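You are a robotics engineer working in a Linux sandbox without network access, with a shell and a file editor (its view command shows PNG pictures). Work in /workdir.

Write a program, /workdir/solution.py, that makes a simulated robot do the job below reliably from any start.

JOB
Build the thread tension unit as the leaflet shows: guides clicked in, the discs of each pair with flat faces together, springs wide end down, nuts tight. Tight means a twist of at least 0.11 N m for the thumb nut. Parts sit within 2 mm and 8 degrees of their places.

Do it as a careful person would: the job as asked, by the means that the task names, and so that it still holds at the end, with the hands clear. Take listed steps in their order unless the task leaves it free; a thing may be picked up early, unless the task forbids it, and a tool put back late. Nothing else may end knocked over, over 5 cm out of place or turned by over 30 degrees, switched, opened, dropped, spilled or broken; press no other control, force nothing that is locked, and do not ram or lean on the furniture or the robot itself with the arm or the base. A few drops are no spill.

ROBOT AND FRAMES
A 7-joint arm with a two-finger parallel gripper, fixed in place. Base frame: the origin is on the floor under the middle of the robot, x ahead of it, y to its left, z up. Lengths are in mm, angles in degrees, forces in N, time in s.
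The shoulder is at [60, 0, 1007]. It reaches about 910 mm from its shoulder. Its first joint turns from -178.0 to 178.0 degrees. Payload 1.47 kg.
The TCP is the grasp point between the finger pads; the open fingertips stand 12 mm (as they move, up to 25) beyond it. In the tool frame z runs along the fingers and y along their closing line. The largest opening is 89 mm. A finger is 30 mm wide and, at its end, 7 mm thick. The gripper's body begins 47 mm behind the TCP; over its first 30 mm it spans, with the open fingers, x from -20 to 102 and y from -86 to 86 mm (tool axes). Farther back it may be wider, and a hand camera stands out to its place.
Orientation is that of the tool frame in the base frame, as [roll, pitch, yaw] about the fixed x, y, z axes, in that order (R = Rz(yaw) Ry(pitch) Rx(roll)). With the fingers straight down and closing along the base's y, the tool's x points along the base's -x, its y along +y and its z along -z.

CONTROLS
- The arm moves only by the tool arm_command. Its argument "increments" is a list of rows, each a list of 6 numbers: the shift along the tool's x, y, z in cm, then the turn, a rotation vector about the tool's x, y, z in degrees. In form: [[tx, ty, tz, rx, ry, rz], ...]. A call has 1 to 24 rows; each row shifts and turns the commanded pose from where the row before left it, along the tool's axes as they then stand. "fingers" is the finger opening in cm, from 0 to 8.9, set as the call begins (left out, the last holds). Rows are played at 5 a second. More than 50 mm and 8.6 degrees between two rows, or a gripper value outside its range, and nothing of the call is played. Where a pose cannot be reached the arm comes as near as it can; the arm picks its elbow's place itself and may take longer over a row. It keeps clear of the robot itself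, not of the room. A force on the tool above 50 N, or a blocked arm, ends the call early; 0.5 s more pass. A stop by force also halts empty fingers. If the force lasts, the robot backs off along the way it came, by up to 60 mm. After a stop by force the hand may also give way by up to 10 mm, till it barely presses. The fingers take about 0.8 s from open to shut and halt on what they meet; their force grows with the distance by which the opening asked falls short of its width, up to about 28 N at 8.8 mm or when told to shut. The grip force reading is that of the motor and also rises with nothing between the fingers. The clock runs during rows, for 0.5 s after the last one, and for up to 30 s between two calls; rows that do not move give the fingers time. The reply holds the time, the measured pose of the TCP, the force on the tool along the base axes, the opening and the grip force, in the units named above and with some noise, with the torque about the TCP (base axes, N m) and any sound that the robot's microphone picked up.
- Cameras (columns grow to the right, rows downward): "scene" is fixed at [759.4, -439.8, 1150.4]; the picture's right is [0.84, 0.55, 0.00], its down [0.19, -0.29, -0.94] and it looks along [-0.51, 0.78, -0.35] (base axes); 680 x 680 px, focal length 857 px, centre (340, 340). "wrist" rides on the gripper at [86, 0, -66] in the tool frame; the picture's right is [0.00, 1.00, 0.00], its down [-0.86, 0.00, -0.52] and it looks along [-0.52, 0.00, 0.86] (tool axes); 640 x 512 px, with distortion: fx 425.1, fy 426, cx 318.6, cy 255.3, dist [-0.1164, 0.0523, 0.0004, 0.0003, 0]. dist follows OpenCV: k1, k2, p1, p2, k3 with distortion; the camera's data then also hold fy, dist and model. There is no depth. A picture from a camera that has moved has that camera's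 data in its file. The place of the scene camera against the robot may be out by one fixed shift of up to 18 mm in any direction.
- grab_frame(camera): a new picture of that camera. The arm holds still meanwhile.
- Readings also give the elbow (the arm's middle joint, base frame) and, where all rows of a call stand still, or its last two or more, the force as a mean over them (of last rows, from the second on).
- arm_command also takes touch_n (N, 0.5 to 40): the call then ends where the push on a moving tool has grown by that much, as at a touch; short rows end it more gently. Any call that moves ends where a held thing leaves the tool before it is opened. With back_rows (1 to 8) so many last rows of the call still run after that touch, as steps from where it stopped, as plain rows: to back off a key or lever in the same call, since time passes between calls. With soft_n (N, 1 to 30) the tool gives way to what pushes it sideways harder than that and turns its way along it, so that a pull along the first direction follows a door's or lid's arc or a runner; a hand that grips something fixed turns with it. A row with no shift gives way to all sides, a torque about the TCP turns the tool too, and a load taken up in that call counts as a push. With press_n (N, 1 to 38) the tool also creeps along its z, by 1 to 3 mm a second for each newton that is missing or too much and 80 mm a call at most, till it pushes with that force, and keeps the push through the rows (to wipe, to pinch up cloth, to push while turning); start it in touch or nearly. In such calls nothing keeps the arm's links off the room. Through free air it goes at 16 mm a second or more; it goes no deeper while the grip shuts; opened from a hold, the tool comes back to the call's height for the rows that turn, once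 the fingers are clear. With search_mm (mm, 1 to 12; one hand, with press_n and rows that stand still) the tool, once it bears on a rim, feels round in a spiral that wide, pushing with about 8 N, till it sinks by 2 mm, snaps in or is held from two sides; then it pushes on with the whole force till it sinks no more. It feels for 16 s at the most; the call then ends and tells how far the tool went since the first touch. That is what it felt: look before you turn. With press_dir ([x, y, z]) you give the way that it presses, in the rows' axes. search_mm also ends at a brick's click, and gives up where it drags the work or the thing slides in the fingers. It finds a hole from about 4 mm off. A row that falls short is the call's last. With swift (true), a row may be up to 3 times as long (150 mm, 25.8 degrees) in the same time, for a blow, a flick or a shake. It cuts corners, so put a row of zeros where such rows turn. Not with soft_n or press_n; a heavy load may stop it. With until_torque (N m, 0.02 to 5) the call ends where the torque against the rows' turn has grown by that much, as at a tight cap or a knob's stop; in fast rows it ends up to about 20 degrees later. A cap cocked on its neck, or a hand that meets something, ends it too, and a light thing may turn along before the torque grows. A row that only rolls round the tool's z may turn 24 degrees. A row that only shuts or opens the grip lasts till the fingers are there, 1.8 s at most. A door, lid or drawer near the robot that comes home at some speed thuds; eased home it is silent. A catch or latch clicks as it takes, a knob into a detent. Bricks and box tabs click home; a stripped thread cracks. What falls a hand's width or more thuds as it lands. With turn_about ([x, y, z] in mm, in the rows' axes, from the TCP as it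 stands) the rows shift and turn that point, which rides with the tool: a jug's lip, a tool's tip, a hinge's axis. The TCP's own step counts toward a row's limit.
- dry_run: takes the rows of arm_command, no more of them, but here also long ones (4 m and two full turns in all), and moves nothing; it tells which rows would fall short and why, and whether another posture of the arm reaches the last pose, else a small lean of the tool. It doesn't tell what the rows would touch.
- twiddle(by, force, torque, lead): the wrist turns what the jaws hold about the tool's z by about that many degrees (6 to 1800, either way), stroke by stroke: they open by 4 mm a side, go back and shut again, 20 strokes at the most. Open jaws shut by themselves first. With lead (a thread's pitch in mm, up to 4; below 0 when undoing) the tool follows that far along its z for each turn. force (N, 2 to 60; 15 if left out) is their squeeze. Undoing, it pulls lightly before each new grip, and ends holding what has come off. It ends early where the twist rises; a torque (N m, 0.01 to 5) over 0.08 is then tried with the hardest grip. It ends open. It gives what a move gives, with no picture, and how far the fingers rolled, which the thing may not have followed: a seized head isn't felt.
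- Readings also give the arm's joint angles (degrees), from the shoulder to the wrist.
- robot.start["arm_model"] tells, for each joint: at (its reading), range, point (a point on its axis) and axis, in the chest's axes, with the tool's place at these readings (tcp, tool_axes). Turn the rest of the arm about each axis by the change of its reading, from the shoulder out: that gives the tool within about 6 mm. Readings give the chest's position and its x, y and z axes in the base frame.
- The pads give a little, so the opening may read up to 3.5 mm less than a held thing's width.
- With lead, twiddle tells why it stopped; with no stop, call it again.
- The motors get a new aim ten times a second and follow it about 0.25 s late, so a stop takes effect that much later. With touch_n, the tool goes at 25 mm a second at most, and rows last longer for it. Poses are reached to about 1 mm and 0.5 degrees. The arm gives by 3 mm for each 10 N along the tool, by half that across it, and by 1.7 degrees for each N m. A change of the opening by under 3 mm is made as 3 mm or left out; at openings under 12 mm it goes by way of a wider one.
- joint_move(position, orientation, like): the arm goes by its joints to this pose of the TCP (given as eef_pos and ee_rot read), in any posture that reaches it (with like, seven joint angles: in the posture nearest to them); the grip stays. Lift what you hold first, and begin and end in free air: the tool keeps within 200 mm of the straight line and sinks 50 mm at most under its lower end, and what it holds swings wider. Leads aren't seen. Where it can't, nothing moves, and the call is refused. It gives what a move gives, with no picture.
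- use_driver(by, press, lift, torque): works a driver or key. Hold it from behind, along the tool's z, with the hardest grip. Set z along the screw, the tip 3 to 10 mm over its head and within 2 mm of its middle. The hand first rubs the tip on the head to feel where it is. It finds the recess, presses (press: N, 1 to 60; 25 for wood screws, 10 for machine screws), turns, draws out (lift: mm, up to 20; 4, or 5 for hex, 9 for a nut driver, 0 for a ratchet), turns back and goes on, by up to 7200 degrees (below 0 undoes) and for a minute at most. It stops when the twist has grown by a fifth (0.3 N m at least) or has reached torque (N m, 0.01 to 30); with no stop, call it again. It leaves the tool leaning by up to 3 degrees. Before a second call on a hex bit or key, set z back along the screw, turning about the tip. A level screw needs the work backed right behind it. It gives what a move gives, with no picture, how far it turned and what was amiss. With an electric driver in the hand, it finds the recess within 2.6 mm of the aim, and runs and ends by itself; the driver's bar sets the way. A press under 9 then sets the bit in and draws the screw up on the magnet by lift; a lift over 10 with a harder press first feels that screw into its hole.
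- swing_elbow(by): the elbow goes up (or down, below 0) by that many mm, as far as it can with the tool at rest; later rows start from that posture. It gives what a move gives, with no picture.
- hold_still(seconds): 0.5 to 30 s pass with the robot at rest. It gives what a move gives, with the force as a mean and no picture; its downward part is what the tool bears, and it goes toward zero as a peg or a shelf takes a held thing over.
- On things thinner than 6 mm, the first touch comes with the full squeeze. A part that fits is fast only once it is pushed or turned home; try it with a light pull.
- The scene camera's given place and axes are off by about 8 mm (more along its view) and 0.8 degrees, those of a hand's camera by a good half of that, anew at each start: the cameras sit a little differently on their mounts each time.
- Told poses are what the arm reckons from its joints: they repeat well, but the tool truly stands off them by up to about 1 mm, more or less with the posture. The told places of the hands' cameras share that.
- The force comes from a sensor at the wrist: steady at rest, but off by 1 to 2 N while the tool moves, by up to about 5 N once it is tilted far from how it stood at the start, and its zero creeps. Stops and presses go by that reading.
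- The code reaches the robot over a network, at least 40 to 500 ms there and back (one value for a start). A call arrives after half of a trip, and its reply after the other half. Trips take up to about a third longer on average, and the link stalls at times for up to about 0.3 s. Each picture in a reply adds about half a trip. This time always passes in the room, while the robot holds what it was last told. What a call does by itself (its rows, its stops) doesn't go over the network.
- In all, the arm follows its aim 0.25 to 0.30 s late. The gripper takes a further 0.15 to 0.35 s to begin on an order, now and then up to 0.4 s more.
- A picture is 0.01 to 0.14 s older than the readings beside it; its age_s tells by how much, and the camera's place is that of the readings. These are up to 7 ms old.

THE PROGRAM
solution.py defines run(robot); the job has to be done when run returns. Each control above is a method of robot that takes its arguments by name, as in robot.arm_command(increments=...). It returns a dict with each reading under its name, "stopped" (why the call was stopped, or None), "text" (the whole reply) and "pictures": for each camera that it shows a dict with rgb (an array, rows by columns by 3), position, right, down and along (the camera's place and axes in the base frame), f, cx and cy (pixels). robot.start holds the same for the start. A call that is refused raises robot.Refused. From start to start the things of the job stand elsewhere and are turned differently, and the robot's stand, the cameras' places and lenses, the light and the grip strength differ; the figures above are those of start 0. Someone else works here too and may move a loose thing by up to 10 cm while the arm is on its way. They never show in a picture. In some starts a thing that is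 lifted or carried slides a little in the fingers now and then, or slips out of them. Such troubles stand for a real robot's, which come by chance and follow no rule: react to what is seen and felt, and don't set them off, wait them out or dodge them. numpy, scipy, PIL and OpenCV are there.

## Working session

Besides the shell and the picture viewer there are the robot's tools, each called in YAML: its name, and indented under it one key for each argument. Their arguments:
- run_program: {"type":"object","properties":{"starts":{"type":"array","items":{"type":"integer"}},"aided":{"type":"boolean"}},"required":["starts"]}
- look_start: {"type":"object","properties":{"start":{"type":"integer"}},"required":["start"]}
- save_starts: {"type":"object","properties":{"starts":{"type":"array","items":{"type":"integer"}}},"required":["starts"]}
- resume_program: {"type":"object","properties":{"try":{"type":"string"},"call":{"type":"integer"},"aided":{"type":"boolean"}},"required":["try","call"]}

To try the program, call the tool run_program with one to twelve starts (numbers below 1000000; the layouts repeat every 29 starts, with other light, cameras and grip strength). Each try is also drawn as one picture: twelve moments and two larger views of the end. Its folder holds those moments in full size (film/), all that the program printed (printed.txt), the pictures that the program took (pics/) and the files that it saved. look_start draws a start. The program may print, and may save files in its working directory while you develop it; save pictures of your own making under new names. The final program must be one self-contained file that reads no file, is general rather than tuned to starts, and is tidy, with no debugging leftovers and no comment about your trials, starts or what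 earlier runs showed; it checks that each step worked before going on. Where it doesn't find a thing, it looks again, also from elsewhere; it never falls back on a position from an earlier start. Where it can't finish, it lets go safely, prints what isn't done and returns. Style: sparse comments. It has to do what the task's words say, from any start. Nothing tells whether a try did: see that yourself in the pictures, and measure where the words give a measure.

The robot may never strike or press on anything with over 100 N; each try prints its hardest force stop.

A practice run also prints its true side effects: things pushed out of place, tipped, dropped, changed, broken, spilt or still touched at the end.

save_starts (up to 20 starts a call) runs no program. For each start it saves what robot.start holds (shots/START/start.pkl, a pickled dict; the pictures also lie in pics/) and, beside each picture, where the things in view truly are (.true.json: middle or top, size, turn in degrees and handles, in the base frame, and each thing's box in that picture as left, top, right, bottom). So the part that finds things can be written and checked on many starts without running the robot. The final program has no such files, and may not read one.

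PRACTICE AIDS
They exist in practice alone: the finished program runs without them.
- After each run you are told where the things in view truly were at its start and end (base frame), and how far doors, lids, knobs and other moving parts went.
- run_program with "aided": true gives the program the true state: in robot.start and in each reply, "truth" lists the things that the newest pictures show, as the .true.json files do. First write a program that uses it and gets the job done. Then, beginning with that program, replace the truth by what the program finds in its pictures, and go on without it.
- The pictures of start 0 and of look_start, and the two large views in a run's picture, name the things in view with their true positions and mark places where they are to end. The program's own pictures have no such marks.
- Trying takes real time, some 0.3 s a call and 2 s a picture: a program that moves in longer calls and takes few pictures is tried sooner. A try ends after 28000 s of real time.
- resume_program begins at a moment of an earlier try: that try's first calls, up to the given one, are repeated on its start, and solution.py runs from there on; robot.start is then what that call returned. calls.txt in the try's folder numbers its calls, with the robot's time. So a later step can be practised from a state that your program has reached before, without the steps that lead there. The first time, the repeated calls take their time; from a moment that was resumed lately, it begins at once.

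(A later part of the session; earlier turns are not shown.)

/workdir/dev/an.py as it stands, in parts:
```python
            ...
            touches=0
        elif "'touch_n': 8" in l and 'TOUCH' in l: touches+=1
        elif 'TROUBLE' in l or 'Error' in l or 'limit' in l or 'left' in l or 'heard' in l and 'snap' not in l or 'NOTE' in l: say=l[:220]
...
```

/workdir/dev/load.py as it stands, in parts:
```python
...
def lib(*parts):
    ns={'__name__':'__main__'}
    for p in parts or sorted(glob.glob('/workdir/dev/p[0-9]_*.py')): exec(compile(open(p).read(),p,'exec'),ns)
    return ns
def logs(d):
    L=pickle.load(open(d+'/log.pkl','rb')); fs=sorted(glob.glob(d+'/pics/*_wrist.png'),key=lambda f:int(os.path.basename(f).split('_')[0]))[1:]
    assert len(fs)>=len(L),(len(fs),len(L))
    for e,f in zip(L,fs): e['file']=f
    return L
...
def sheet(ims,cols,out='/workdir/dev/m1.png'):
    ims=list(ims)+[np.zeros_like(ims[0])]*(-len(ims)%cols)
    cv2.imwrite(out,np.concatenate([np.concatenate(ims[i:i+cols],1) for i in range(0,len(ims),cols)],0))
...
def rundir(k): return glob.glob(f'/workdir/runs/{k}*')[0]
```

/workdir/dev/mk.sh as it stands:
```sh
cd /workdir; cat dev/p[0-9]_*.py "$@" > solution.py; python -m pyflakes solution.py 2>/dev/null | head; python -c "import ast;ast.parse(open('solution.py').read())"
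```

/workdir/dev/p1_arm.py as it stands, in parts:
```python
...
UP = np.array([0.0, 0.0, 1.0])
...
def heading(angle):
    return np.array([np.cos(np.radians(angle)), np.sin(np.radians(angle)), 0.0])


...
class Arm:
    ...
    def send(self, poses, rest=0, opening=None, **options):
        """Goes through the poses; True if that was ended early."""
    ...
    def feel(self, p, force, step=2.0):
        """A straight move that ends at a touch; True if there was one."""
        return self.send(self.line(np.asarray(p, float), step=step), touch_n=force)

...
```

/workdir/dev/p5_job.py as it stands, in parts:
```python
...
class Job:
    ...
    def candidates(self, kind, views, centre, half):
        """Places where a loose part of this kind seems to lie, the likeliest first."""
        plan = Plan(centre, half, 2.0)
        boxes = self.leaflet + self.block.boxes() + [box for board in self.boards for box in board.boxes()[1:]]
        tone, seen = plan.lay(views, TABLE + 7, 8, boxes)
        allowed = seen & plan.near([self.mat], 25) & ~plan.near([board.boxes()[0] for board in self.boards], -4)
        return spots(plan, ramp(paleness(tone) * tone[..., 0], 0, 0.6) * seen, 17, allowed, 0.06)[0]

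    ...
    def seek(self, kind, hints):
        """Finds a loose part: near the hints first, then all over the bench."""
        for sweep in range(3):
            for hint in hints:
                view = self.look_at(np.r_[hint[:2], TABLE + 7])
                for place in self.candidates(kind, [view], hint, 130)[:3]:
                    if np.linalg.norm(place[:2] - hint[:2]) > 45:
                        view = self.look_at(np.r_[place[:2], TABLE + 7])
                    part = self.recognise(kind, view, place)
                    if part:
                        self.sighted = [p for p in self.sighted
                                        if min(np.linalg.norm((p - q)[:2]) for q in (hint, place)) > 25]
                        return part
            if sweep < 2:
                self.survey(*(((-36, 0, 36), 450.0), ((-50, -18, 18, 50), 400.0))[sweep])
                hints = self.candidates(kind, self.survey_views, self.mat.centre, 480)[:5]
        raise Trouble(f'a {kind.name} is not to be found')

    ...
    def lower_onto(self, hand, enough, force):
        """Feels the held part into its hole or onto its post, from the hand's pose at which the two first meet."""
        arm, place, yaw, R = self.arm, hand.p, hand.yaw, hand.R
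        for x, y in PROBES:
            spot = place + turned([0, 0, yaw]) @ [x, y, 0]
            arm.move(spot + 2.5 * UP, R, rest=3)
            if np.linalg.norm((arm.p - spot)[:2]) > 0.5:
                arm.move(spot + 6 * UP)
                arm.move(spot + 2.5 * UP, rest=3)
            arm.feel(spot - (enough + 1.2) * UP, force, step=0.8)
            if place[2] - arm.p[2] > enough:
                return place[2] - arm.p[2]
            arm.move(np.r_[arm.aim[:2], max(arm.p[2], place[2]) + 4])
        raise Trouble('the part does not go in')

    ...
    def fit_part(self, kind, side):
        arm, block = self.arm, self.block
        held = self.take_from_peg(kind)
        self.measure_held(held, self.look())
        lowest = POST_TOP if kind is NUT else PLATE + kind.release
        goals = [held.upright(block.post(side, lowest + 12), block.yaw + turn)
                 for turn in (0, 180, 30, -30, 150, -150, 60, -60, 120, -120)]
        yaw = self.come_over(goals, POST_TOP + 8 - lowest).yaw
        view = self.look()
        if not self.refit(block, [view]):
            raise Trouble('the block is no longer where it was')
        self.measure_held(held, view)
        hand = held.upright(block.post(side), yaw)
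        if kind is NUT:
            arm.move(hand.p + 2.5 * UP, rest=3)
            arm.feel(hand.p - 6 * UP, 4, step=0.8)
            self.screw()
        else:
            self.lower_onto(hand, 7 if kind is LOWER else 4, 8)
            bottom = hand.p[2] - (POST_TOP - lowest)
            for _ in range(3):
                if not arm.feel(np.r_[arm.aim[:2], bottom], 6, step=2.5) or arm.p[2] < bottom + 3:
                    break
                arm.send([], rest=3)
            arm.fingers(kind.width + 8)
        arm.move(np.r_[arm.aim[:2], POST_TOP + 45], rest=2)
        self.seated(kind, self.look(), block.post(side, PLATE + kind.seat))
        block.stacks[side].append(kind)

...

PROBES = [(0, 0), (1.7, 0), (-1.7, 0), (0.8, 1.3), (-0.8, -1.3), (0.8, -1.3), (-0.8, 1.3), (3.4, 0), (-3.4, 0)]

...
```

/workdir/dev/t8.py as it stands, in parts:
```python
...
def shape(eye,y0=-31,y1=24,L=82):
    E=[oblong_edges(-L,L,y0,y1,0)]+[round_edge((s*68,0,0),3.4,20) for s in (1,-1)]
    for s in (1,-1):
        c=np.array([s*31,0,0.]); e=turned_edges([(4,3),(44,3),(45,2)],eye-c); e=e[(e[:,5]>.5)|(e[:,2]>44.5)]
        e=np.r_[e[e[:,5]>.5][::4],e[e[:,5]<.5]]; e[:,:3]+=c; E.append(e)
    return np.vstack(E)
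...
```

View /workdir/dev/m1.png

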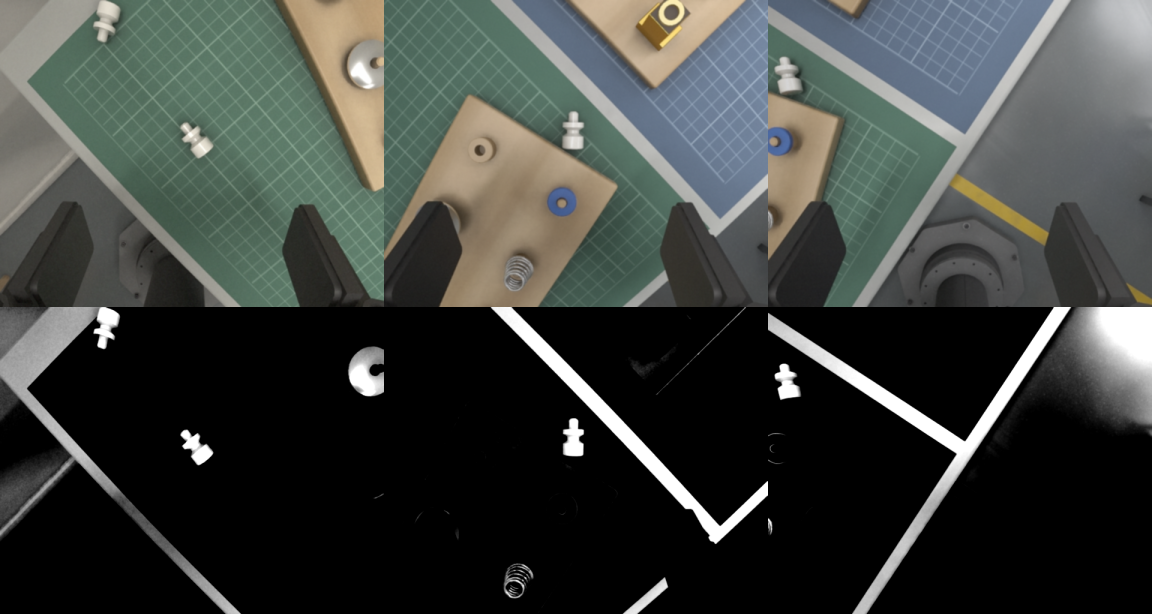

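```bash
cd /workdir; python - <<'E'
p='dev/p5_job.py'; s=open(p).read()
s=s.replace("""                for place in self.candidates(kind, [view], hint, 130)[:3]:
""","""                places = self.candidates(kind, [view], hint, 130)[:4]
                for place in sorted(places, key=lambda place: np.linalg.norm((place - hint)[:2])):
""")
s=s.replace("""            arm.feel(spot - (enough + 1.2) * UP, force, step=0.8)
            if place[2] - arm.p[2] > enough:
                return place[2] - arm.p[2]
""","""            for radius in (0, 0.9, 1.6):
                if radius:
                    centre = np.r_[spot[:2], arm.p[2] - 1.4]
                    arm.send([(centre + radius * heading(angle), R) for angle in range(0, 451, 45)] + [(centre, R)], 1)
                    if arm.p[2] > centre[2] + 0.7:
                        continue
                arm.feel(spot - (enough + 1.2) * UP, force, step=0.8)
                if place[2] - arm.p[2] > enough:
                    return place[2] - arm.p[2]
""")
s=s.replace("PROBES = [(0, 0), (1.7, 0), (-1.7, 0), (0.8, 1.3), (-0.8, -1.3), (0.8, -1.3), (-0.8, 1.3), (3.4, 0), (-3.4, 0)]",
"PROBES = [(0, 0), (2.5, 0), (-2.5, 0), (0, 2), (0, -2), (5, 0), (-5, 0)]")
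s=s.replace("self.lower_onto(hand, 7 if kind is LOWER else 4, 8)","self.lower_onto(hand, 7 if kind is LOWER else 4, 5.5)")
open(p,'w').write(s)
p='dev/an.py'; s=open(p).read()
s=s.replace("""elif "'touch_n': 8" in l""","""elif ("'touch_n': 5.5" in l or "'touch_n': 4}" in l and 'guide' in step)""")
open(p,'w').write(s)
E
sh dev/mk.sh dev/dbg.py
```

```text
(no output)
```

run_program:
  starts: [6,7,9,10,11,12,13,14,15,16]
  aided: true

```text
start 6: the program ran to its end; ended at 1 s after 1 calls; force stops 0; side effects: none; picture: runs/017_start6/film.png
truly, at the start (base frame, mm): tension block middle [476.0, 6.0, 780.0], turned -169.0 degrees; felt washer middle [567.0, 278.0, 763.0], turned 89.0 degrees; tension disc middle [505.0, 224.0, 760.0], turned 89.0 degrees; tension disc middle [508.0, 334.0, 763.0], turned 89.0 degrees; brass collar middle [565.0, 223.0, 763.0], turned 89.0 degrees; cone spring middle [504.0, 169.0, 768.0], turned 89.0 degrees; stop washer middle [568.0, 333.0, 763.0], turned 89.0 degrees; felt washer middle [408.0, -214.0, 763.0], turned 83.0 degrees; tension disc middle [474.0, -167.0, 760.0], turned 83.0 degrees; tension disc middle [461.0, -276.0, 763.0], turned 83.0 degrees; brass collar middle [415.0, -159.0, 763.0], turned 83.0 degrees; cone spring middle [401.0, -269.0, 768.0], turned 83.0 degrees; stop washer middle [394.0, -323.0, 763.0], turned 83.0 degrees; thumb nut middle [507.0, 279.0, 768.0], turned 89.0 degrees; thread guide middle [396.0, 236.0, 747.0], turned -92.0 degrees; thumb nut middle [468.0, -221.0, 768.0], turned 83.0 degrees
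truly, at the end (base frame, mm): tension block middle [476.0, 6.0, 780.0], turned -169.0 degrees; felt washer middle [567.0, 278.0, 763.0], turned 89.0 degrees; tension disc middle [505.0, 224.0, 760.0], turned 89.0 degrees; tension disc middle [508.0, 334.0, 763.0], turned 89.0 degrees; brass collar middle [565.0, 223.0, 763.0], turned 89.0 degrees; cone spring middle [504.0, 169.0, 768.0], turned 89.0 degrees; stop washer middle [568.0, 333.0, 763.0], turned 89.0 degrees; felt washer middle [408.0, -214.0, 763.0], turned 83.0 degrees; tension disc middle [474.0, -167.0, 760.0], turned 83.0 degrees; tension disc middle [461.0, -276.0, 763.0], turned 83.0 degrees; brass collar middle [415.0, -159.0, 763.0], turned 83.0 degrees; cone spring middle [401.0, -269.0, 768.0], turned 83.0 degrees; stop washer middle [394.0, -323.0, 763.0], turned 83.0 degrees; thumb nut middle [507.0, 279.0, 768.0], turned 89.0 degrees; thread guide middle [396.0, 236.0, 747.0], turned -92.0 degrees; thumb nut middle [468.0, -221.0, 768.0], turned 83.0 degrees
Not done: the mat is not in sight

start 7: the program ran to its end; ended at 960 s after 536 calls; force stops 0; side effects: none; picture: runs/017_start7/film.png
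truly, at the start (base frame, mm): tension block middle [495.0, 251.0, 780.0], turned 43.0 degrees; felt washer middle [213.0, 383.0, 763.0], turned 141.0 degrees; tension disc middle [218.0, 301.0, 760.0], turned 141.0 degrees; tension disc middle [133.0, 370.0, 763.0], turned 141.0 degrees; brass collar middle [256.0, 348.0, 763.0], turned 141.0 degrees; cone spring middle [261.0, 267.0, 768.0], turned 141.0 degrees; stop washer middle [170.0, 417.0, 763.0], turned 141.0 degrees; felt washer middle [594.0, 62.0, 763.0], turned 155.0 degrees; tension disc middle [570.0, 140.0, 760.0], turned 155.0 degrees; tension disc middle [669.0, 93.0, 763.0], turned 155.0 degrees; brass collar middle [544.0, 86.0, 763.0], turned 155.0 degrees; cone spring middle [644.0, 39.0, 768.0], turned 155.0 degrees; stop washer middle [693.0, 15.0, 763.0], turned 155.0 degrees; thumb nut middle [175.0, 336.0, 768.0], turned 141.0 degrees; thread guide middle [444.0, 323.0, 747.0], turned 97.0 degrees; thumb nut middle [619.0, 117.0, 768.0], turned 155.0 degrees
truly, at the end (base frame, mm): tension block middle [495.0, 251.0, 780.0], turned 43.0 degrees; tension disc middle [471.0, 231.0, 780.0], turned 131.0 degrees; tension disc middle [471.0, 232.0, 785.0], turned 101.0 degrees; brass collar middle [471.0, 232.0, 787.0], turned 133.0 degrees; cone spring middle [470.0, 232.0, 797.0], turned 132.0 degrees; stop washer middle [471.0, 231.0, 806.0], turned 131.0 degrees; tension disc middle [517.0, 273.0, 780.0], turned -172.0 degrees; tension disc middle [516.0, 274.0, 785.0], turned -174.0 degrees; brass collar middle [517.0, 273.0, 787.0], turned -146.0 degrees; cone spring middle [516.0, 273.0, 797.0], turned -138.0 degrees; stop washer middle [516.0, 273.0, 806.0], turned -125.0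 degrees; thumb nut middle [471.0, 231.0, 815.0], turned 102.0 degrees; thread guide middle [544.0, 299.0, 781.0], turned 126.0 degrees; thumb nut middle [516.0, 273.0, 815.0], turned -172.0 degrees; thread guide middle [444.0, 206.0, 781.0], turned -47.0 degrees; tension unit leaflet middle [612.0, 389.0, 885.0], turned -43.0 degrees

start 9: the program ran to its end; ended at 267 s after 199 calls; force stops 0; side effects: tu felt0 is still touched; picture: runs/017_start9/film.png
truly, at the start (base frame, mm): tension block middle [354.0, -122.0, 780.0], turned 159.0 degrees; felt washer middle [436.0, 97.0, 763.0], turned 82.0 degrees; tension disc middle [369.0, 52.0, 760.0], turned 82.0 degrees; tension disc middle [385.0, 160.0, 763.0], turned 82.0 degrees; brass collar middle [428.0, 43.0, 763.0], turned 82.0 degrees; cone spring middle [361.0, -3.0, 768.0], turned 82.0 degrees; stop washer middle [444.0, 152.0, 763.0], turned 82.0 degrees; felt washer middle [316.0, -337.0, 763.0], turned 98.0 degrees; tension disc middle [367.0, -274.0, 760.0], turned 98.0 degrees; tension disc middle [383.0, -383.0, 763.0], turned 98.0 degrees; brass collar middle [307.0, -283.0, 763.0], turned 98.0 degrees; cone spring middle [324.0, -391.0, 768.0], turned 98.0 degrees; stop washer middle [332.0, -446.0, 763.0], turned 98.0 degrees; thumb nut middle [377.0, 106.0, 768.0], turned 82.0 degrees; thread guide middle [285.0, 53.0, 747.0], turned 120.0 degrees; thumb nut middle [375.0, -328.0, 768.0], turned 98.0 degrees
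truly, at the end (base frame, mm): tension block middle [354.0, -122.0, 780.0], turned 159.0 degrees; felt washer middle [436.0, 97.0, 879.0], turned 82.0 degrees; tension disc middle [369.0, 52.0, 760.0], turned 82.0 degrees; tension disc middle [385.0, 160.0, 763.0], turned 82.0 degrees; brass collar middle [428.0, 43.0, 763.0], turned 82.0 degrees; cone spring middle [361.0, -3.0, 768.0], turned 82.0 degrees; stop washer middle [444.0, 152.0, 763.0], turned 82.0 degrees; felt washer middle [325.0, -113.0, 778.0], turned 138.0 degrees; tension disc middle [367.0, -274.0, 760.0], turned 98.0 degrees; tension disc middle [383.0, -383.0, 763.0], turned 98.0 degrees; brass collar middle [307.0, -283.0, 763.0], turned 98.0 degrees; cone spring middle [324.0, -391.0, 768.0], turned 98.0 degrees; stop washer middle [332.0, -446.0, 763.0], turned 98.0 degrees; thumb nut middle [377.0, 106.0, 768.0], turned 82.0 degrees; thread guide middle [417.0, -149.0, 781.0], turned -62.0 degrees; thumb nut middle [375.0, -328.0, 768.0], turned 98.0 degrees
Not done: there is no clear way for the arm

start 10: the program ran to its end; ended at 998 s after 459 calls; force stops 0; side effects: none; picture: runs/017_start10/film.png
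truly, at the start (base frame, mm): tension block middle [550.0, 86.0, 780.0], turned -138.0 degrees; felt washer middle [628.0, 346.0, 763.0], turned 94.0 degrees; tension disc middle [572.0, 287.0, 760.0], turned 94.0 degrees; tension disc middle [565.0, 397.0, 763.0], turned 94.0 degrees; brass collar middle [632.0, 291.0, 763.0], turned 94.0 degrees; cone spring middle [576.0, 232.0, 768.0], turned 94.0 degrees; felt washer middle [510.0, -146.0, 763.0], turned 80.0 degrees; tension disc middle [578.0, -102.0, 760.0], turned 80.0 degrees; tension disc middle [559.0, -210.0, 763.0], turned 80.0 degrees; brass collar middle [519.0, -91.0, 763.0], turned 80.0 degrees; cone spring middle [500.0, -200.0, 768.0], turned 80.0 degrees; stop washer middle [490.0, -254.0, 763.0], turned 80.0 degrees; thumb nut middle [569.0, 342.0, 768.0], turned 94.0 degrees; thread guide middle [494.0, 299.0, 747.0], turned 26.0 degrees; thumb nut middle [569.0, -156.0, 768.0], turned 80.0 degrees; thread guide middle [594.0, -258.0, 747.0], turned 82.0 degrees
truly, at the end (base frame, mm): tension block middle [550.0, 86.0, 780.0], turned -138.0 degrees; tension disc middle [528.0, 63.0, 780.0], turned 71.0 degrees; tension disc middle [529.0, 63.0, 785.0], turned 71.0 degrees; brass collar middle [529.0, 64.0, 787.0], turned 139.0 degrees; cone spring middle [528.0, 63.0, 797.0], turned 142.0 degrees; stop washer middle [528.0, 64.0, 806.0], turned 130.0 degrees; tension disc middle [575.0, 104.0, 780.0], turned 132.0 degrees; tension disc middle [574.0, 105.0, 785.0], turned 103.0 degrees; brass collar middle [575.0, 105.0, 787.0], turned 120.0 degrees; cone spring middle [574.0, 104.0, 797.0], turned 131.0 degrees; stop washer middle [574.0, 105.0, 806.0], turned 131.0 degrees; thumb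 nut middle [528.0, 64.0, 815.0], turned 71.0 degrees; thread guide middle [501.0, 39.0, 781.0], turned 149.0 degrees; thumb nut middle [575.0, 105.0, 815.0], turned 94.0 degrees; thread guide middle [602.0, 129.0, 781.0], turned -47.0 degrees; tension unit leaflet middle [790.0, 182.0, 885.0], turned -98.0 degrees

start 11: the program ran to its end; ended at 329 s after 210 calls; force stops 0; side effects: none; picture: runs/017_start11/film.png
truly, at the start (base frame, mm): tension block middle [409.0, 212.0, 780.0], turned -130.0 degrees; felt washer middle [200.0, 462.0, 763.0], turned 154.0 degrees; tension disc middle [222.0, 384.0, 760.0], turned 154.0 degrees; tension disc middle [124.0, 433.0, 763.0], turned 154.0 degrees; brass collar middle [249.0, 438.0, 763.0], turned 154.0 degrees; cone spring middle [271.0, 359.0, 768.0], turned 154.0 degrees; stop washer middle [150.0, 487.0, 763.0], turned 154.0 degrees; felt washer middle [556.0, 140.0, 763.0], turned 131.0 degrees; tension disc middle [565.0, 220.0, 760.0], turned 131.0 degrees; tension disc middle [637.0, 138.0, 763.0], turned 131.0 degrees; brass collar middle [520.0, 181.0, 763.0], turned 131.0 degrees; cone spring middle [592.0, 98.0, 768.0], turned 131.0 degrees; stop washer middle [629.0, 57.0, 763.0], turned 131.0 degrees; thumb nut middle [173.0, 408.0, 768.0], turned 154.0 degrees; thread guide middle [388.0, 418.0, 747.0], turned 100.0 degrees; thumb nut middle [601.0, 179.0, 768.0], turned 131.0 degrees
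truly, at the end (base frame, mm): tension block middle [409.0, 212.0, 780.0], turned -130.0 degrees; felt washer middle [430.0, 235.0, 778.0], turned 136.0 degrees; tension disc middle [222.0, 384.0, 760.0], turned 154.0 degrees; tension disc middle [124.0, 433.0, 763.0], turned 154.0 degrees; brass collar middle [249.0, 438.0, 763.0], turned 154.0 degrees; cone spring middle [271.0, 359.0, 768.0], turned 154.0 degrees; stop washer middle [150.0, 487.0, 763.0], turned 154.0 degrees; felt washer middle [391.0, 187.0, 778.0], turned 140.0 degrees; tension disc middle [565.0, 220.0, 760.0], turned 131.0 degrees; tension disc middle [637.0, 138.0, 763.0], turned 131.0 degrees; brass collar middle [520.0, 181.0, 763.0], turned 131.0 degrees; cone spring middle [592.0, 98.0, 768.0], turned 131.0 degrees; stop washer middle [629.0, 57.0, 763.0], turned 131.0 degrees; thumb nut middle [173.0, 408.0, 768.0], turned 154.0 degrees; thread guide middle [367.0, 159.0, 781.0], turned 60.0 degrees; thumb nut middle [601.0, 179.0, 768.0], turned 131.0 degrees
Not done: a peg board is no longer where it was

start 12: the program ran to its end; ended at 1151 s after 536 calls; force stops 0; side effects: none; picture: runs/017_start12/film.png
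truly, at the start (base frame, mm): tension block middle [386.0, 392.0, 780.0], turned -53.0 degrees; felt washer middle [152.0, 571.0, 763.0], turned 124.0 degrees; tension disc middle [133.0, 492.0, 760.0], turned 124.0 degrees; tension disc middle [72.0, 583.0, 763.0], turned 124.0 degrees; brass collar middle [183.0, 525.0, 763.0], turned 124.0 degrees; cone spring middle [164.0, 446.0, 768.0], turned 124.0 degrees; stop washer middle [122.0, 617.0, 763.0], turned 124.0 degrees; felt washer middle [444.0, 158.0, 763.0], turned 142.0 degrees; tension disc middle [437.0, 239.0, 760.0], turned 142.0 degrees; tension disc middle [524.0, 171.0, 763.0], turned 142.0 degrees; brass collar middle [400.0, 191.0, 763.0], turned 142.0 degrees; cone spring middle [487.0, 124.0, 768.0], turned 142.0 degrees; stop washer middle [531.0, 90.0, 763.0], turned 142.0 degrees; thumb nut middle [103.0, 537.0, 768.0], turned 124.0 degrees; thread guide middle [236.0, 679.0, 747.0], turned -66.0 degrees; thumb nut middle [481.0, 205.0, 768.0], turned 142.0 degrees
truly, at the end (base frame, mm): tension block middle [387.0, 392.0, 780.0], turned -53.0 degrees; tension disc middle [406.0, 368.0, 780.0], turned 157.0 degrees; tension disc middle [407.0, 368.0, 785.0], turned 157.0 degrees; brass collar middle [407.0, 368.0, 787.0], turned 157.0 degrees; cone spring middle [407.0, 368.0, 797.0], turned 155.0 degrees; stop washer middle [407.0, 368.0, 806.0], turned 157.0 degrees; tension disc middle [370.0, 417.0, 780.0], turned -112.0 degrees; tension disc middle [370.0, 418.0, 785.0], turned -144.0 degrees; brass collar middle [369.0, 418.0, 787.0], turned 156.0 degrees; cone spring middle [370.0, 417.0, 797.0], turned 156.0 degrees; stop washer middle [370.0, 418.0, 806.0], turned 156.0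 degrees; thumb nut middle [407.0, 368.0, 815.0], turned 92.0 degrees; thread guide middle [429.0, 339.0, 781.0], turned -30.0 degrees; thumb nut middle [370.0, 418.0, 815.0], turned -173.0 degrees; thread guide middle [347.0, 447.0, 781.0], turned 90.0 degrees; tension unit leaflet middle [466.0, 550.0, 885.0], turned -49.0 degrees

start 13: the program ran to its end; ended at 48 s after 37 calls; force stops 0; side effects: none; picture: runs/017_start13/film.png
truly, at the start (base frame, mm): tension block middle [393.0, 32.0, 780.0], turned -14.0 degrees; felt washer middle [405.0, 340.0, 763.0], turned 71.0 degrees; tension disc middle [330.0, 307.0, 760.0], turned 71.0 degrees; tension disc middle [366.0, 412.0, 763.0], turned 71.0 degrees; brass collar middle [387.0, 288.0, 763.0], turned 71.0 degrees; cone spring middle [312.0, 255.0, 768.0], turned 71.0 degrees; stop washer middle [423.0, 392.0, 763.0], turned 71.0 degrees; felt washer middle [295.0, -149.0, 763.0], turned 108.0 degrees; tension disc middle [335.0, -78.0, 760.0], turned 108.0 degrees; tension disc middle [369.0, -183.0, 763.0], turned 108.0 degrees; brass collar middle [278.0, -96.0, 763.0], turned 108.0 degrees; cone spring middle [311.0, -201.0, 768.0], turned 108.0 degrees; stop washer middle [328.0, -254.0, 763.0], turned 108.0 degrees; thumb nut middle [348.0, 360.0, 768.0], turned 71.0 degrees; thread guide middle [515.0, 104.0, 747.0], turned 51.0 degrees; thumb nut middle [352.0, -131.0, 768.0], turned 108.0 degrees
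truly, at the end (base frame, mm): tension block middle [393.0, 32.0, 780.0], turned -14.0 degrees; felt washer middle [405.0, 340.0, 763.0], turned 71.0 degrees; tension disc middle [330.0, 307.0, 760.0], turned 71.0 degrees; tension disc middle [366.0, 412.0, 763.0], turned 71.0 degrees; brass collar middle [387.0, 288.0, 763.0], turned 71.0 degrees; cone spring middle [312.0, 255.0, 768.0], turned 71.0 degrees; stop washer middle [423.0, 392.0, 763.0], turned 71.0 degrees; felt washer middle [295.0, -149.0, 763.0], turned 108.0 degrees; tension disc middle [335.0, -78.0, 760.0], turned 108.0 degrees; tension disc middle [369.0, -183.0, 763.0], turned 108.0 degrees; brass collar middle [278.0, -96.0, 763.0], turned 108.0 degrees; cone spring middle [311.0, -201.0, 768.0], turned 108.0 degrees; stop washer middle [328.0, -254.0, 763.0], turned 108.0 degrees; thumb nut middle [348.0, 360.0, 768.0], turned 71.0 degrees; thread guide middle [515.0, 104.0, 747.0], turned 51.0 degrees; thumb nut middle [352.0, -131.0, 768.0], turned 108.0 degrees
Not done: the parts on a peg board are not recognised

start 14: the program ran to its end; ended at 851 s after 435 calls; force stops 0; side effects: none; picture: runs/017_start14/film.png
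truly, at the start (base frame, mm): tension block middle [502.0, -146.0, 780.0], turned 127.0 degrees; felt washer middle [479.0, 144.0, 763.0], turned 103.0 degrees; tension disc middle [433.0, 77.0, 760.0], turned 103.0 degrees; tension disc middle [408.0, 184.0, 763.0], turned 103.0 degrees; brass collar middle [491.0, 90.0, 763.0], turned 103.0 degrees; cone spring middle [445.0, 23.0, 768.0], turned 103.0 degrees; stop washer middle [466.0, 198.0, 763.0], turned 103.0 degrees; felt washer middle [432.0, -350.0, 763.0], turned 75.0 degrees; tension disc middle [504.0, -312.0, 760.0], turned 75.0 degrees; tension disc middle [476.0, -418.0, 763.0], turned 75.0 degrees; brass collar middle [446.0, -297.0, 763.0], turned 75.0 degrees; cone spring middle [418.0, -403.0, 768.0], turned 75.0 degrees; stop washer middle [404.0, -456.0, 763.0], turned 75.0 degrees; thumb nut middle [420.0, 131.0, 768.0], turned 103.0 degrees; thread guide middle [624.0, 212.0, 747.0], turned -153.0 degrees; thumb nut middle [490.0, -365.0, 768.0], turned 75.0 degrees
truly, at the end (base frame, mm): tension block middle [502.0, -147.0, 780.0], turned 127.0 degrees; tension disc middle [481.0, -123.0, 780.0], turned 66.0 degrees; tension disc middle [482.0, -123.0, 785.0], turned 66.0 degrees; brass collar middle [481.0, -123.0, 787.0], turned 35.0 degrees; cone spring middle [481.0, -123.0, 797.0], turned 37.0 degrees; tension disc middle [519.0, -172.0, 780.0], turned 93.0 degrees; tension disc middle [519.0, -172.0, 785.0], turned -3.0 degrees; brass collar middle [518.0, -172.0, 787.0], turned 38.0 degrees; cone spring middle [519.0, -173.0, 797.0], turned 37.0 degrees; thumb nut middle [481.0, -123.0, 815.0], turned -90.0 degrees; thread guide middle [541.0, -202.0, 781.0], turned -88.0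 degrees; thumb nut middle [519.0, -172.0, 815.0], turned 90.0 degrees; thread guide middle [459.0, -93.0, 781.0], turned -126.0 degrees; tension unit leaflet middle [694.0, -120.0, 885.0], turned -92.0 degrees; peg board middle [454.0, -384.0, 754.0], turned -105.0 degrees; peg board middle [456.0, 111.0, 754.0], turned -77.0 degrees

start 15: the program ran to its end; ended at 69 s after 68 calls; force stops 0; side effects: tu guide0 is still touched; picture: runs/017_start15/film.png
truly, at the start (base frame, mm): tension block middle [422.0, 456.0, 780.0], turned -43.0 degrees; felt washer middle [152.0, 595.0, 763.0], turned 132.0 degrees; tension disc middle [145.0, 514.0, 760.0], turned 132.0 degrees; tension disc middle [71.0, 595.0, 763.0], turned 132.0 degrees; brass collar middle [189.0, 554.0, 763.0], turned 132.0 degrees; cone spring middle [182.0, 473.0, 768.0], turned 132.0 degrees; stop washer middle [115.0, 636.0, 763.0], turned 132.0 degrees; felt washer middle [442.0, 223.0, 763.0], turned 128.0 degrees; tension disc middle [456.0, 303.0, 760.0], turned 128.0 degrees; tension disc middle [523.0, 216.0, 763.0], turned 128.0 degrees; brass collar middle [408.0, 266.0, 763.0], turned 128.0 degrees; cone spring middle [476.0, 179.0, 768.0], turned 128.0 degrees; stop washer middle [510.0, 136.0, 763.0], turned 128.0 degrees; thumb nut middle [108.0, 554.0, 768.0], turned 132.0 degrees; thread guide middle [284.0, 432.0, 747.0], turned 42.0 degrees; thumb nut middle [489.0, 259.0, 768.0], turned 128.0 degrees
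truly, at the end (base frame, mm): tension block middle [422.0, 456.0, 780.0], turned -43.0 degrees; felt washer middle [152.0, 595.0, 763.0], turned 132.0 degrees; tension disc middle [145.0, 514.0, 760.0], turned 132.0 degrees; tension disc middle [71.0, 595.0, 763.0], turned 132.0 degrees; brass collar middle [189.0, 554.0, 763.0], turned 132.0 degrees; cone spring middle [182.0, 473.0, 768.0], turned 132.0 degrees; stop washer middle [115.0, 636.0, 763.0], turned 132.0 degrees; felt washer middle [442.0, 223.0, 763.0], turned 128.0 degrees; tension disc middle [456.0, 303.0, 760.0], turned 128.0 degrees; tension disc middle [523.0, 216.0, 763.0], turned 128.0 degrees; brass collar middle [408.0, 266.0, 763.0], turned 128.0 degrees; cone spring middle [476.0, 179.0, 768.0], turned 128.0 degrees; stop washer middle [510.0, 136.0, 763.0], turned 128.0 degrees; thumb nut middle [108.0, 554.0, 768.0], turned 132.0 degrees; thread guide middle [284.0, 432.0, 862.0], turned -55.0 degrees; thumb nut middle [489.0, 259.0, 768.0], turned 128.0 degrees
Not done: there is no clear way for the arm

start 16: the program ran to its end; ended at 931 s after 411 calls; force stops 0; side effects: none; picture: runs/017_start16/film.png
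truly, at the start (base frame, mm): tension block middle [436.0, 414.0, 780.0], turned -98.0 degrees; felt washer middle [214.0, 627.0, 763.0], turned 126.0 degrees; tension disc middle [198.0, 548.0, 760.0], turned 126.0 degrees; tension disc middle [133.0, 637.0, 763.0], turned 126.0 degrees; brass collar middle [246.0, 583.0, 763.0], turned 126.0 degrees; cone spring middle [230.0, 503.0, 768.0], turned 126.0 degrees; stop washer middle [182.0, 672.0, 763.0], turned 126.0 degrees; felt washer middle [541.0, 242.0, 763.0], turned 132.0 degrees; tension disc middle [549.0, 323.0, 760.0], turned 132.0 degrees; tension disc middle [623.0, 241.0, 763.0], turned 132.0 degrees; brass collar middle [504.0, 283.0, 763.0], turned 132.0 degrees; cone spring middle [578.0, 201.0, 768.0], turned 132.0 degrees; stop washer middle [615.0, 160.0, 763.0], turned 132.0 degrees; thumb nut middle [165.0, 592.0, 768.0], turned 126.0 degrees; thread guide middle [267.0, 735.0, 747.0], turned 62.0 degrees; thumb nut middle [586.0, 282.0, 768.0], turned 132.0 degrees
truly, at the end (base frame, mm): tension block middle [436.0, 414.0, 780.0], turned -98.0 degrees; tension disc middle [433.0, 383.0, 780.0], turned 112.0 degrees; tension disc middle [434.0, 383.0, 785.0], turned 112.0 degrees; brass collar middle [434.0, 383.0, 787.0], turned 172.0 degrees; cone spring middle [434.0, 383.0, 797.0], turned 171.0 degrees; stop washer middle [434.0, 383.0, 806.0], turned 172.0 degrees; tension disc middle [442.0, 444.0, 780.0], turned 172.0 degrees; tension disc middle [443.0, 444.0, 785.0], turned 172.0 degrees; brass collar middle [442.0, 444.0, 787.0], turned 173.0 degrees; cone spring middle [443.0, 444.0, 797.0], turned 172.0 degrees; stop washer middle [442.0, 445.0, 806.0], turned 172.0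 degrees; thumb nut middle [434.0, 383.0, 815.0], turned 110.0 degrees; thread guide middle [447.0, 481.0, 781.0], turned 135.0 degrees; thumb nut middle [442.0, 444.0, 815.0], turned 135.0 degrees; thread guide middle [429.0, 346.0, 781.0], turned 17.0 degrees; tension unit leaflet middle [571.0, 565.0, 885.0], turned -38.0 degrees
```

```bash
cd /workdir; python dev/an.py 017 | grep -v "^  fit_guide.*seated" | grep -v "spring.*fit " | cut -c1-150 | awk '!s[$0]++' | head -120
```

```text
##### 017_start10
  fit_guide -1 91 | pic24 probes 2
  thumb nut 1 417 | pic75 fit refit [600.09 316.97 274.07] 0.58 208
##### 017_start11
  fit_guide 1 36 | pic12 TROUBLE in grip the fingers missed the guide
  fit_guide 1 36 | pic12 TROUBLE in fit_guide the fingers missed the guide
  felt washer -1 160 | pic32 fit refit [211.08 422.69 333.64] 0.42 497
  felt washer -1 160 | pic34 probes 2
  lower disc 1 189 | pic36 fit refit [596.48 138.04 130.93] 0.37 272
  lower disc 1 189 | pic36 TROUBLE in fit_part a peg board is no longer where it was
  lower disc 1 194 | pic37 fit refit [596.6 138.08 130.81] 0.35 270
  lower disc 1 194 | pic37 TROUBLE in fit_part a peg board is no longer where it was
  lower disc 1 198 | pic38 fit refit [596.39 138.13 130.76] 0.33 272
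  lower disc 1 198 | pic38 TROUBLE in fit_part a peg board is no longer where it was
  lower disc 1 202 | pic39 fit refit [596.4 138.04 131.05] 0.35 270
  lower disc 1 202 | pic39 TROUBLE in fit_part a peg board is no longer where it was
  lower disc 1 206 | pic40 fit refit [596.64 138.36 130.76] 0.35 271
  lower disc 1 206 | pic40 TROUBLE in fit_part a peg board is no longer where it was
##### 017_start12
  felt washer 1 226 | pic37 probes 2
  upper disc 1 320 | pic54 fit seated [1.64] 0.33 58
  stop washer -1 474 | pic82 fit seated [0.23] 0.35 65
##### 017_start13
##### 017_start14
  fit_guide 1 36 | pic14 probes 2
  felt washer 1 126 | pic27 probes 2
  felt washer -1 154 | pic31 probes 2
##### 017_start15
  fit_guide 1 37 | pic13 TROUBLE in fit_guide there is no clear way for the arm
##### 017_start16
  felt washer 1 101 | pic25 probes 2
  lower disc 1 153 | pic33 probes 2
  lower disc 1 153 | pic34 fit seated [1.81] 0.63 59
  upper disc 1 202 | pic42 fit seated [-1.92] 0.47 58
##### 017_start6
##### 017_start7
  fit_guide 1 36 | pic18 TROUBLE in fit_guide a guide does not lie so that it can be taken
  fit_guide 1 115 | pic25 probes 2
  fit_guide -1 173 | pic33 probes 2
  lower disc 1 274 | pic46 fit measure_held [0.58 -3.34] 0.68 41
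  brass collar 1 366 | pic63 fit seated [-1.64] 0.64 69
  stop washer 1 453 | pic79 fit seated [-0.22] 0.29 65
##### 017_start9
  fit_guide -1 69 | pic17 fit recognise [205.61 -492.9 180.09 2.44] 0.34 144
  fit_guide -1 69 | pic17 fit recognise [210.72 -493.45 -2.27 28.45] 0.26 128
  fit_guide -1 69 | pic18 fit recognise [193.97 -382.19 90.35 4.12] 0.3 143
  fit_guide -1 69 | pic18 fit recognise [194.05 -386.87 271.32 25.28] 0.28 138
  fit_guide -1 69 | pic18 TROUBLE in seek there is no clear way for the arm
  fit_guide -1 69 | pic18 TROUBLE in fit_guide there is no clear way for the arm
  fit_guide -1 78 | pic19 fit recognise [205.44 -493.09 180.22 3.69] 0.3 145
  fit_guide -1 78 | pic19 fit recognise [210.18 -517.05 0.05 25.79] 0.25 139
  fit_guide -1 78 | pic20 fit recognise [193.96 -382.26 90.18 3.45] 0.28 143
  fit_guide -1 78 | pic20 fit recognise [194.22 -380.37 92.61 -33.29] 0.21 141
  fit_guide -1 78 | pic20 TROUBLE in seek there is no clear way for the arm
  fit_guide -1 78 | pic20 TROUBLE in fit_guide there is no clear way for the arm
  fit_guide -1 85 | pic21 fit recognise [205.55 -493.43 179.64 2.96] 0.32 144
  fit_guide -1 85 | pic21 fit recognise [210.71 -493.66 -2.19 29.63] 0.25 130
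  fit_guide -1 85 | pic22 fit recognise [193.91 -383.73 90.31 4.67] 0.3 144
  fit_guide -1 85 | pic22 fit recognise [194.18 -381.92 92.5 -33.08] 0.21 141
  fit_guide -1 85 | pic22 TROUBLE in seek there is no clear way for the arm
  fit_guide -1 85 | pic22 TROUBLE in fit_guide there is no clear way for the arm
  fit_guide -1 92 | pic23 fit recognise [205.49 -493.04 179.97 3.26] 0.36 145
  fit_guide -1 92 | pic23 fit recognise [210.19 -517.14 0.56 25.69] 0.27 139
  fit_guide -1 92 | pic24 fit recognise [199.57 -398.03 -0.05 -6.75] 0.25 151
  fit_guide -1 92 | pic24 fit recognise [195.31 -378.09 274.04 23.65] 0.3 98
  fit_guide -1 92 | pic28 fit recognise [217.41 -505.25 89.82 0.42] 0.31 160
  fit_guide -1 92 | pic28 fit recognise [209.91 -493.56 -3.15 25.37] 0.25 136
  fit_guide -1 92 | pic29 fit recognise [193.91 -384.64 90.25 3.27] 0.3 143
  fit_guide -1 92 | pic29 fit recognise [194.26 -382.57 92.93 -32.88] 0.21 142
  fit_guide -1 92 | pic31 fit recognise [347.03 235.95 270.17 5.02] 0.19 161
  fit_guide -1 92 | pic31 fit recognise [365.34 234.51 186.03 -51.01] 0.16 140
  fit_guide -1 92 | pic32 fit recognise [575.82 269.27 93.18 -25.98] 0.2 166
  fit_guide -1 92 | pic32 fit recognise [586.53 275.08 4.12 -5.37] 0.19 167
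  felt washer 1 167 | pic46 fit seated [0.88] 0.31 67
  felt washer -1 187 | pic48 TROUBLE in fit_part there is no clear way for the arm
```

```bash
cd /workdir; python - <<'E'
import sys; sys.path.insert(0,'dev')
from load import *
ns=lib()
ims=[]
def sc(d): return cv2.resize(cv2.imread(sorted(glob.glob(rundir(d)+'/pics/*_scene.png'))[0]),(512,512),interpolation=cv2.INTER_AREA)
def w(d,i): return cv2.resize(cv2.imread(logs(rundir(d))[i]['file']),(512,410),interpolation=cv2.INTER_AREA)
pad=lambda im: cv2.copyMakeBorder(im,0,512-im.shape[0],0,0,0)
sheet([sc('017_start6'),sc('017_start9'),sc('017_start15'),pad(w('017_start13',0)),pad(w('017_start13',2)),pad(w('017_start11',36))],3)
E
grep -h "calibrate \[.*\] 0\.\|fit calibrate" runs/01[457]*/trace.txt | tr -s ' ' | cut -c1-140
```

```text
 fit calibrate [349.05 210.34 39.38 3.59 -2.89 4.29 -0.03 0.02 -0.27 0.32] 0.96 1953
 fit calibrate [423.17 114.15 310.14 3.41 -2.51 -2.52 0.65 0.05 0.06 0.39] 0.97 1853
 fit calibrate [519.42 -41.22 87.63 -3.62 -2.73 4.73 -0.41 0.18 0.19 0.21] 0.92 2096
 fit calibrate [362.65 261.67 85.89 -4.71 5.95 2.08 0.18 0.22 -0.17 0.28] 0.94 1925
 fit calibrate [504.99 76.69 154.46 0.42 1.16 -1.98 -0.27 -0.21 -0.62 0.05] 0.95 1935
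 fit calibrate [353.03 364.39 193.92 2.84 3. -4.84 0.02 0.36 -0.55 0.7 ] 0.9 1972
 fit calibrate [434.63 34.03 64.32 -6.9 -1.59 6.18 0.89 0.12 -0.01 0.06] 0.94 2020
 fit calibrate [551.55 84.55 221.5 -0.22 -3.67 -1.52 0.28 -0.12 -0.02 0.3 ] 0.96 1867
 fit calibrate [411.16 210.58 230.3 -2.95 2.31 6.39 -0.11 -0.08 -0.12 0.57] 0.87 1896
 fit calibrate [388.36 392.57 306.71 4.63 1.63 -5.06 -0.3 -0.09 0.27 0.9 ] 0.91 2138
 fit calibrate [391.88 33.1 346.14 2.8 -1.07 -15.05 0.46 0.38 -0.08 0.17] 0.89 1975
 fit calibrate [ 499.54 -147.22 127.3 -4.13 -3.36 0.33 0.08 0.55 -0.42 0.17] 0.89 1910
 fit calibrate [423.28 458.21 317.31 5.38 -3.69 -1.69 0.27 -0.23 -0.09 0.85] 0.89 2116
 fit calibrate [438.06 413.7 262.19 -4.51 4.64 9.59 0.41 0.5 0.35 0.07] 0.96 1906
 fit calibrate [493.99 252.51 42.7 -2.78 -0.84 13.09 -0.16 0.05 0.26 0.11] 0.94 1919
 fit calibrate [ 353.52 -124.11 158.96 0.67 -5.19 -6.9 0.05 0.25 -0.08 0.24] 0.93 1984
```

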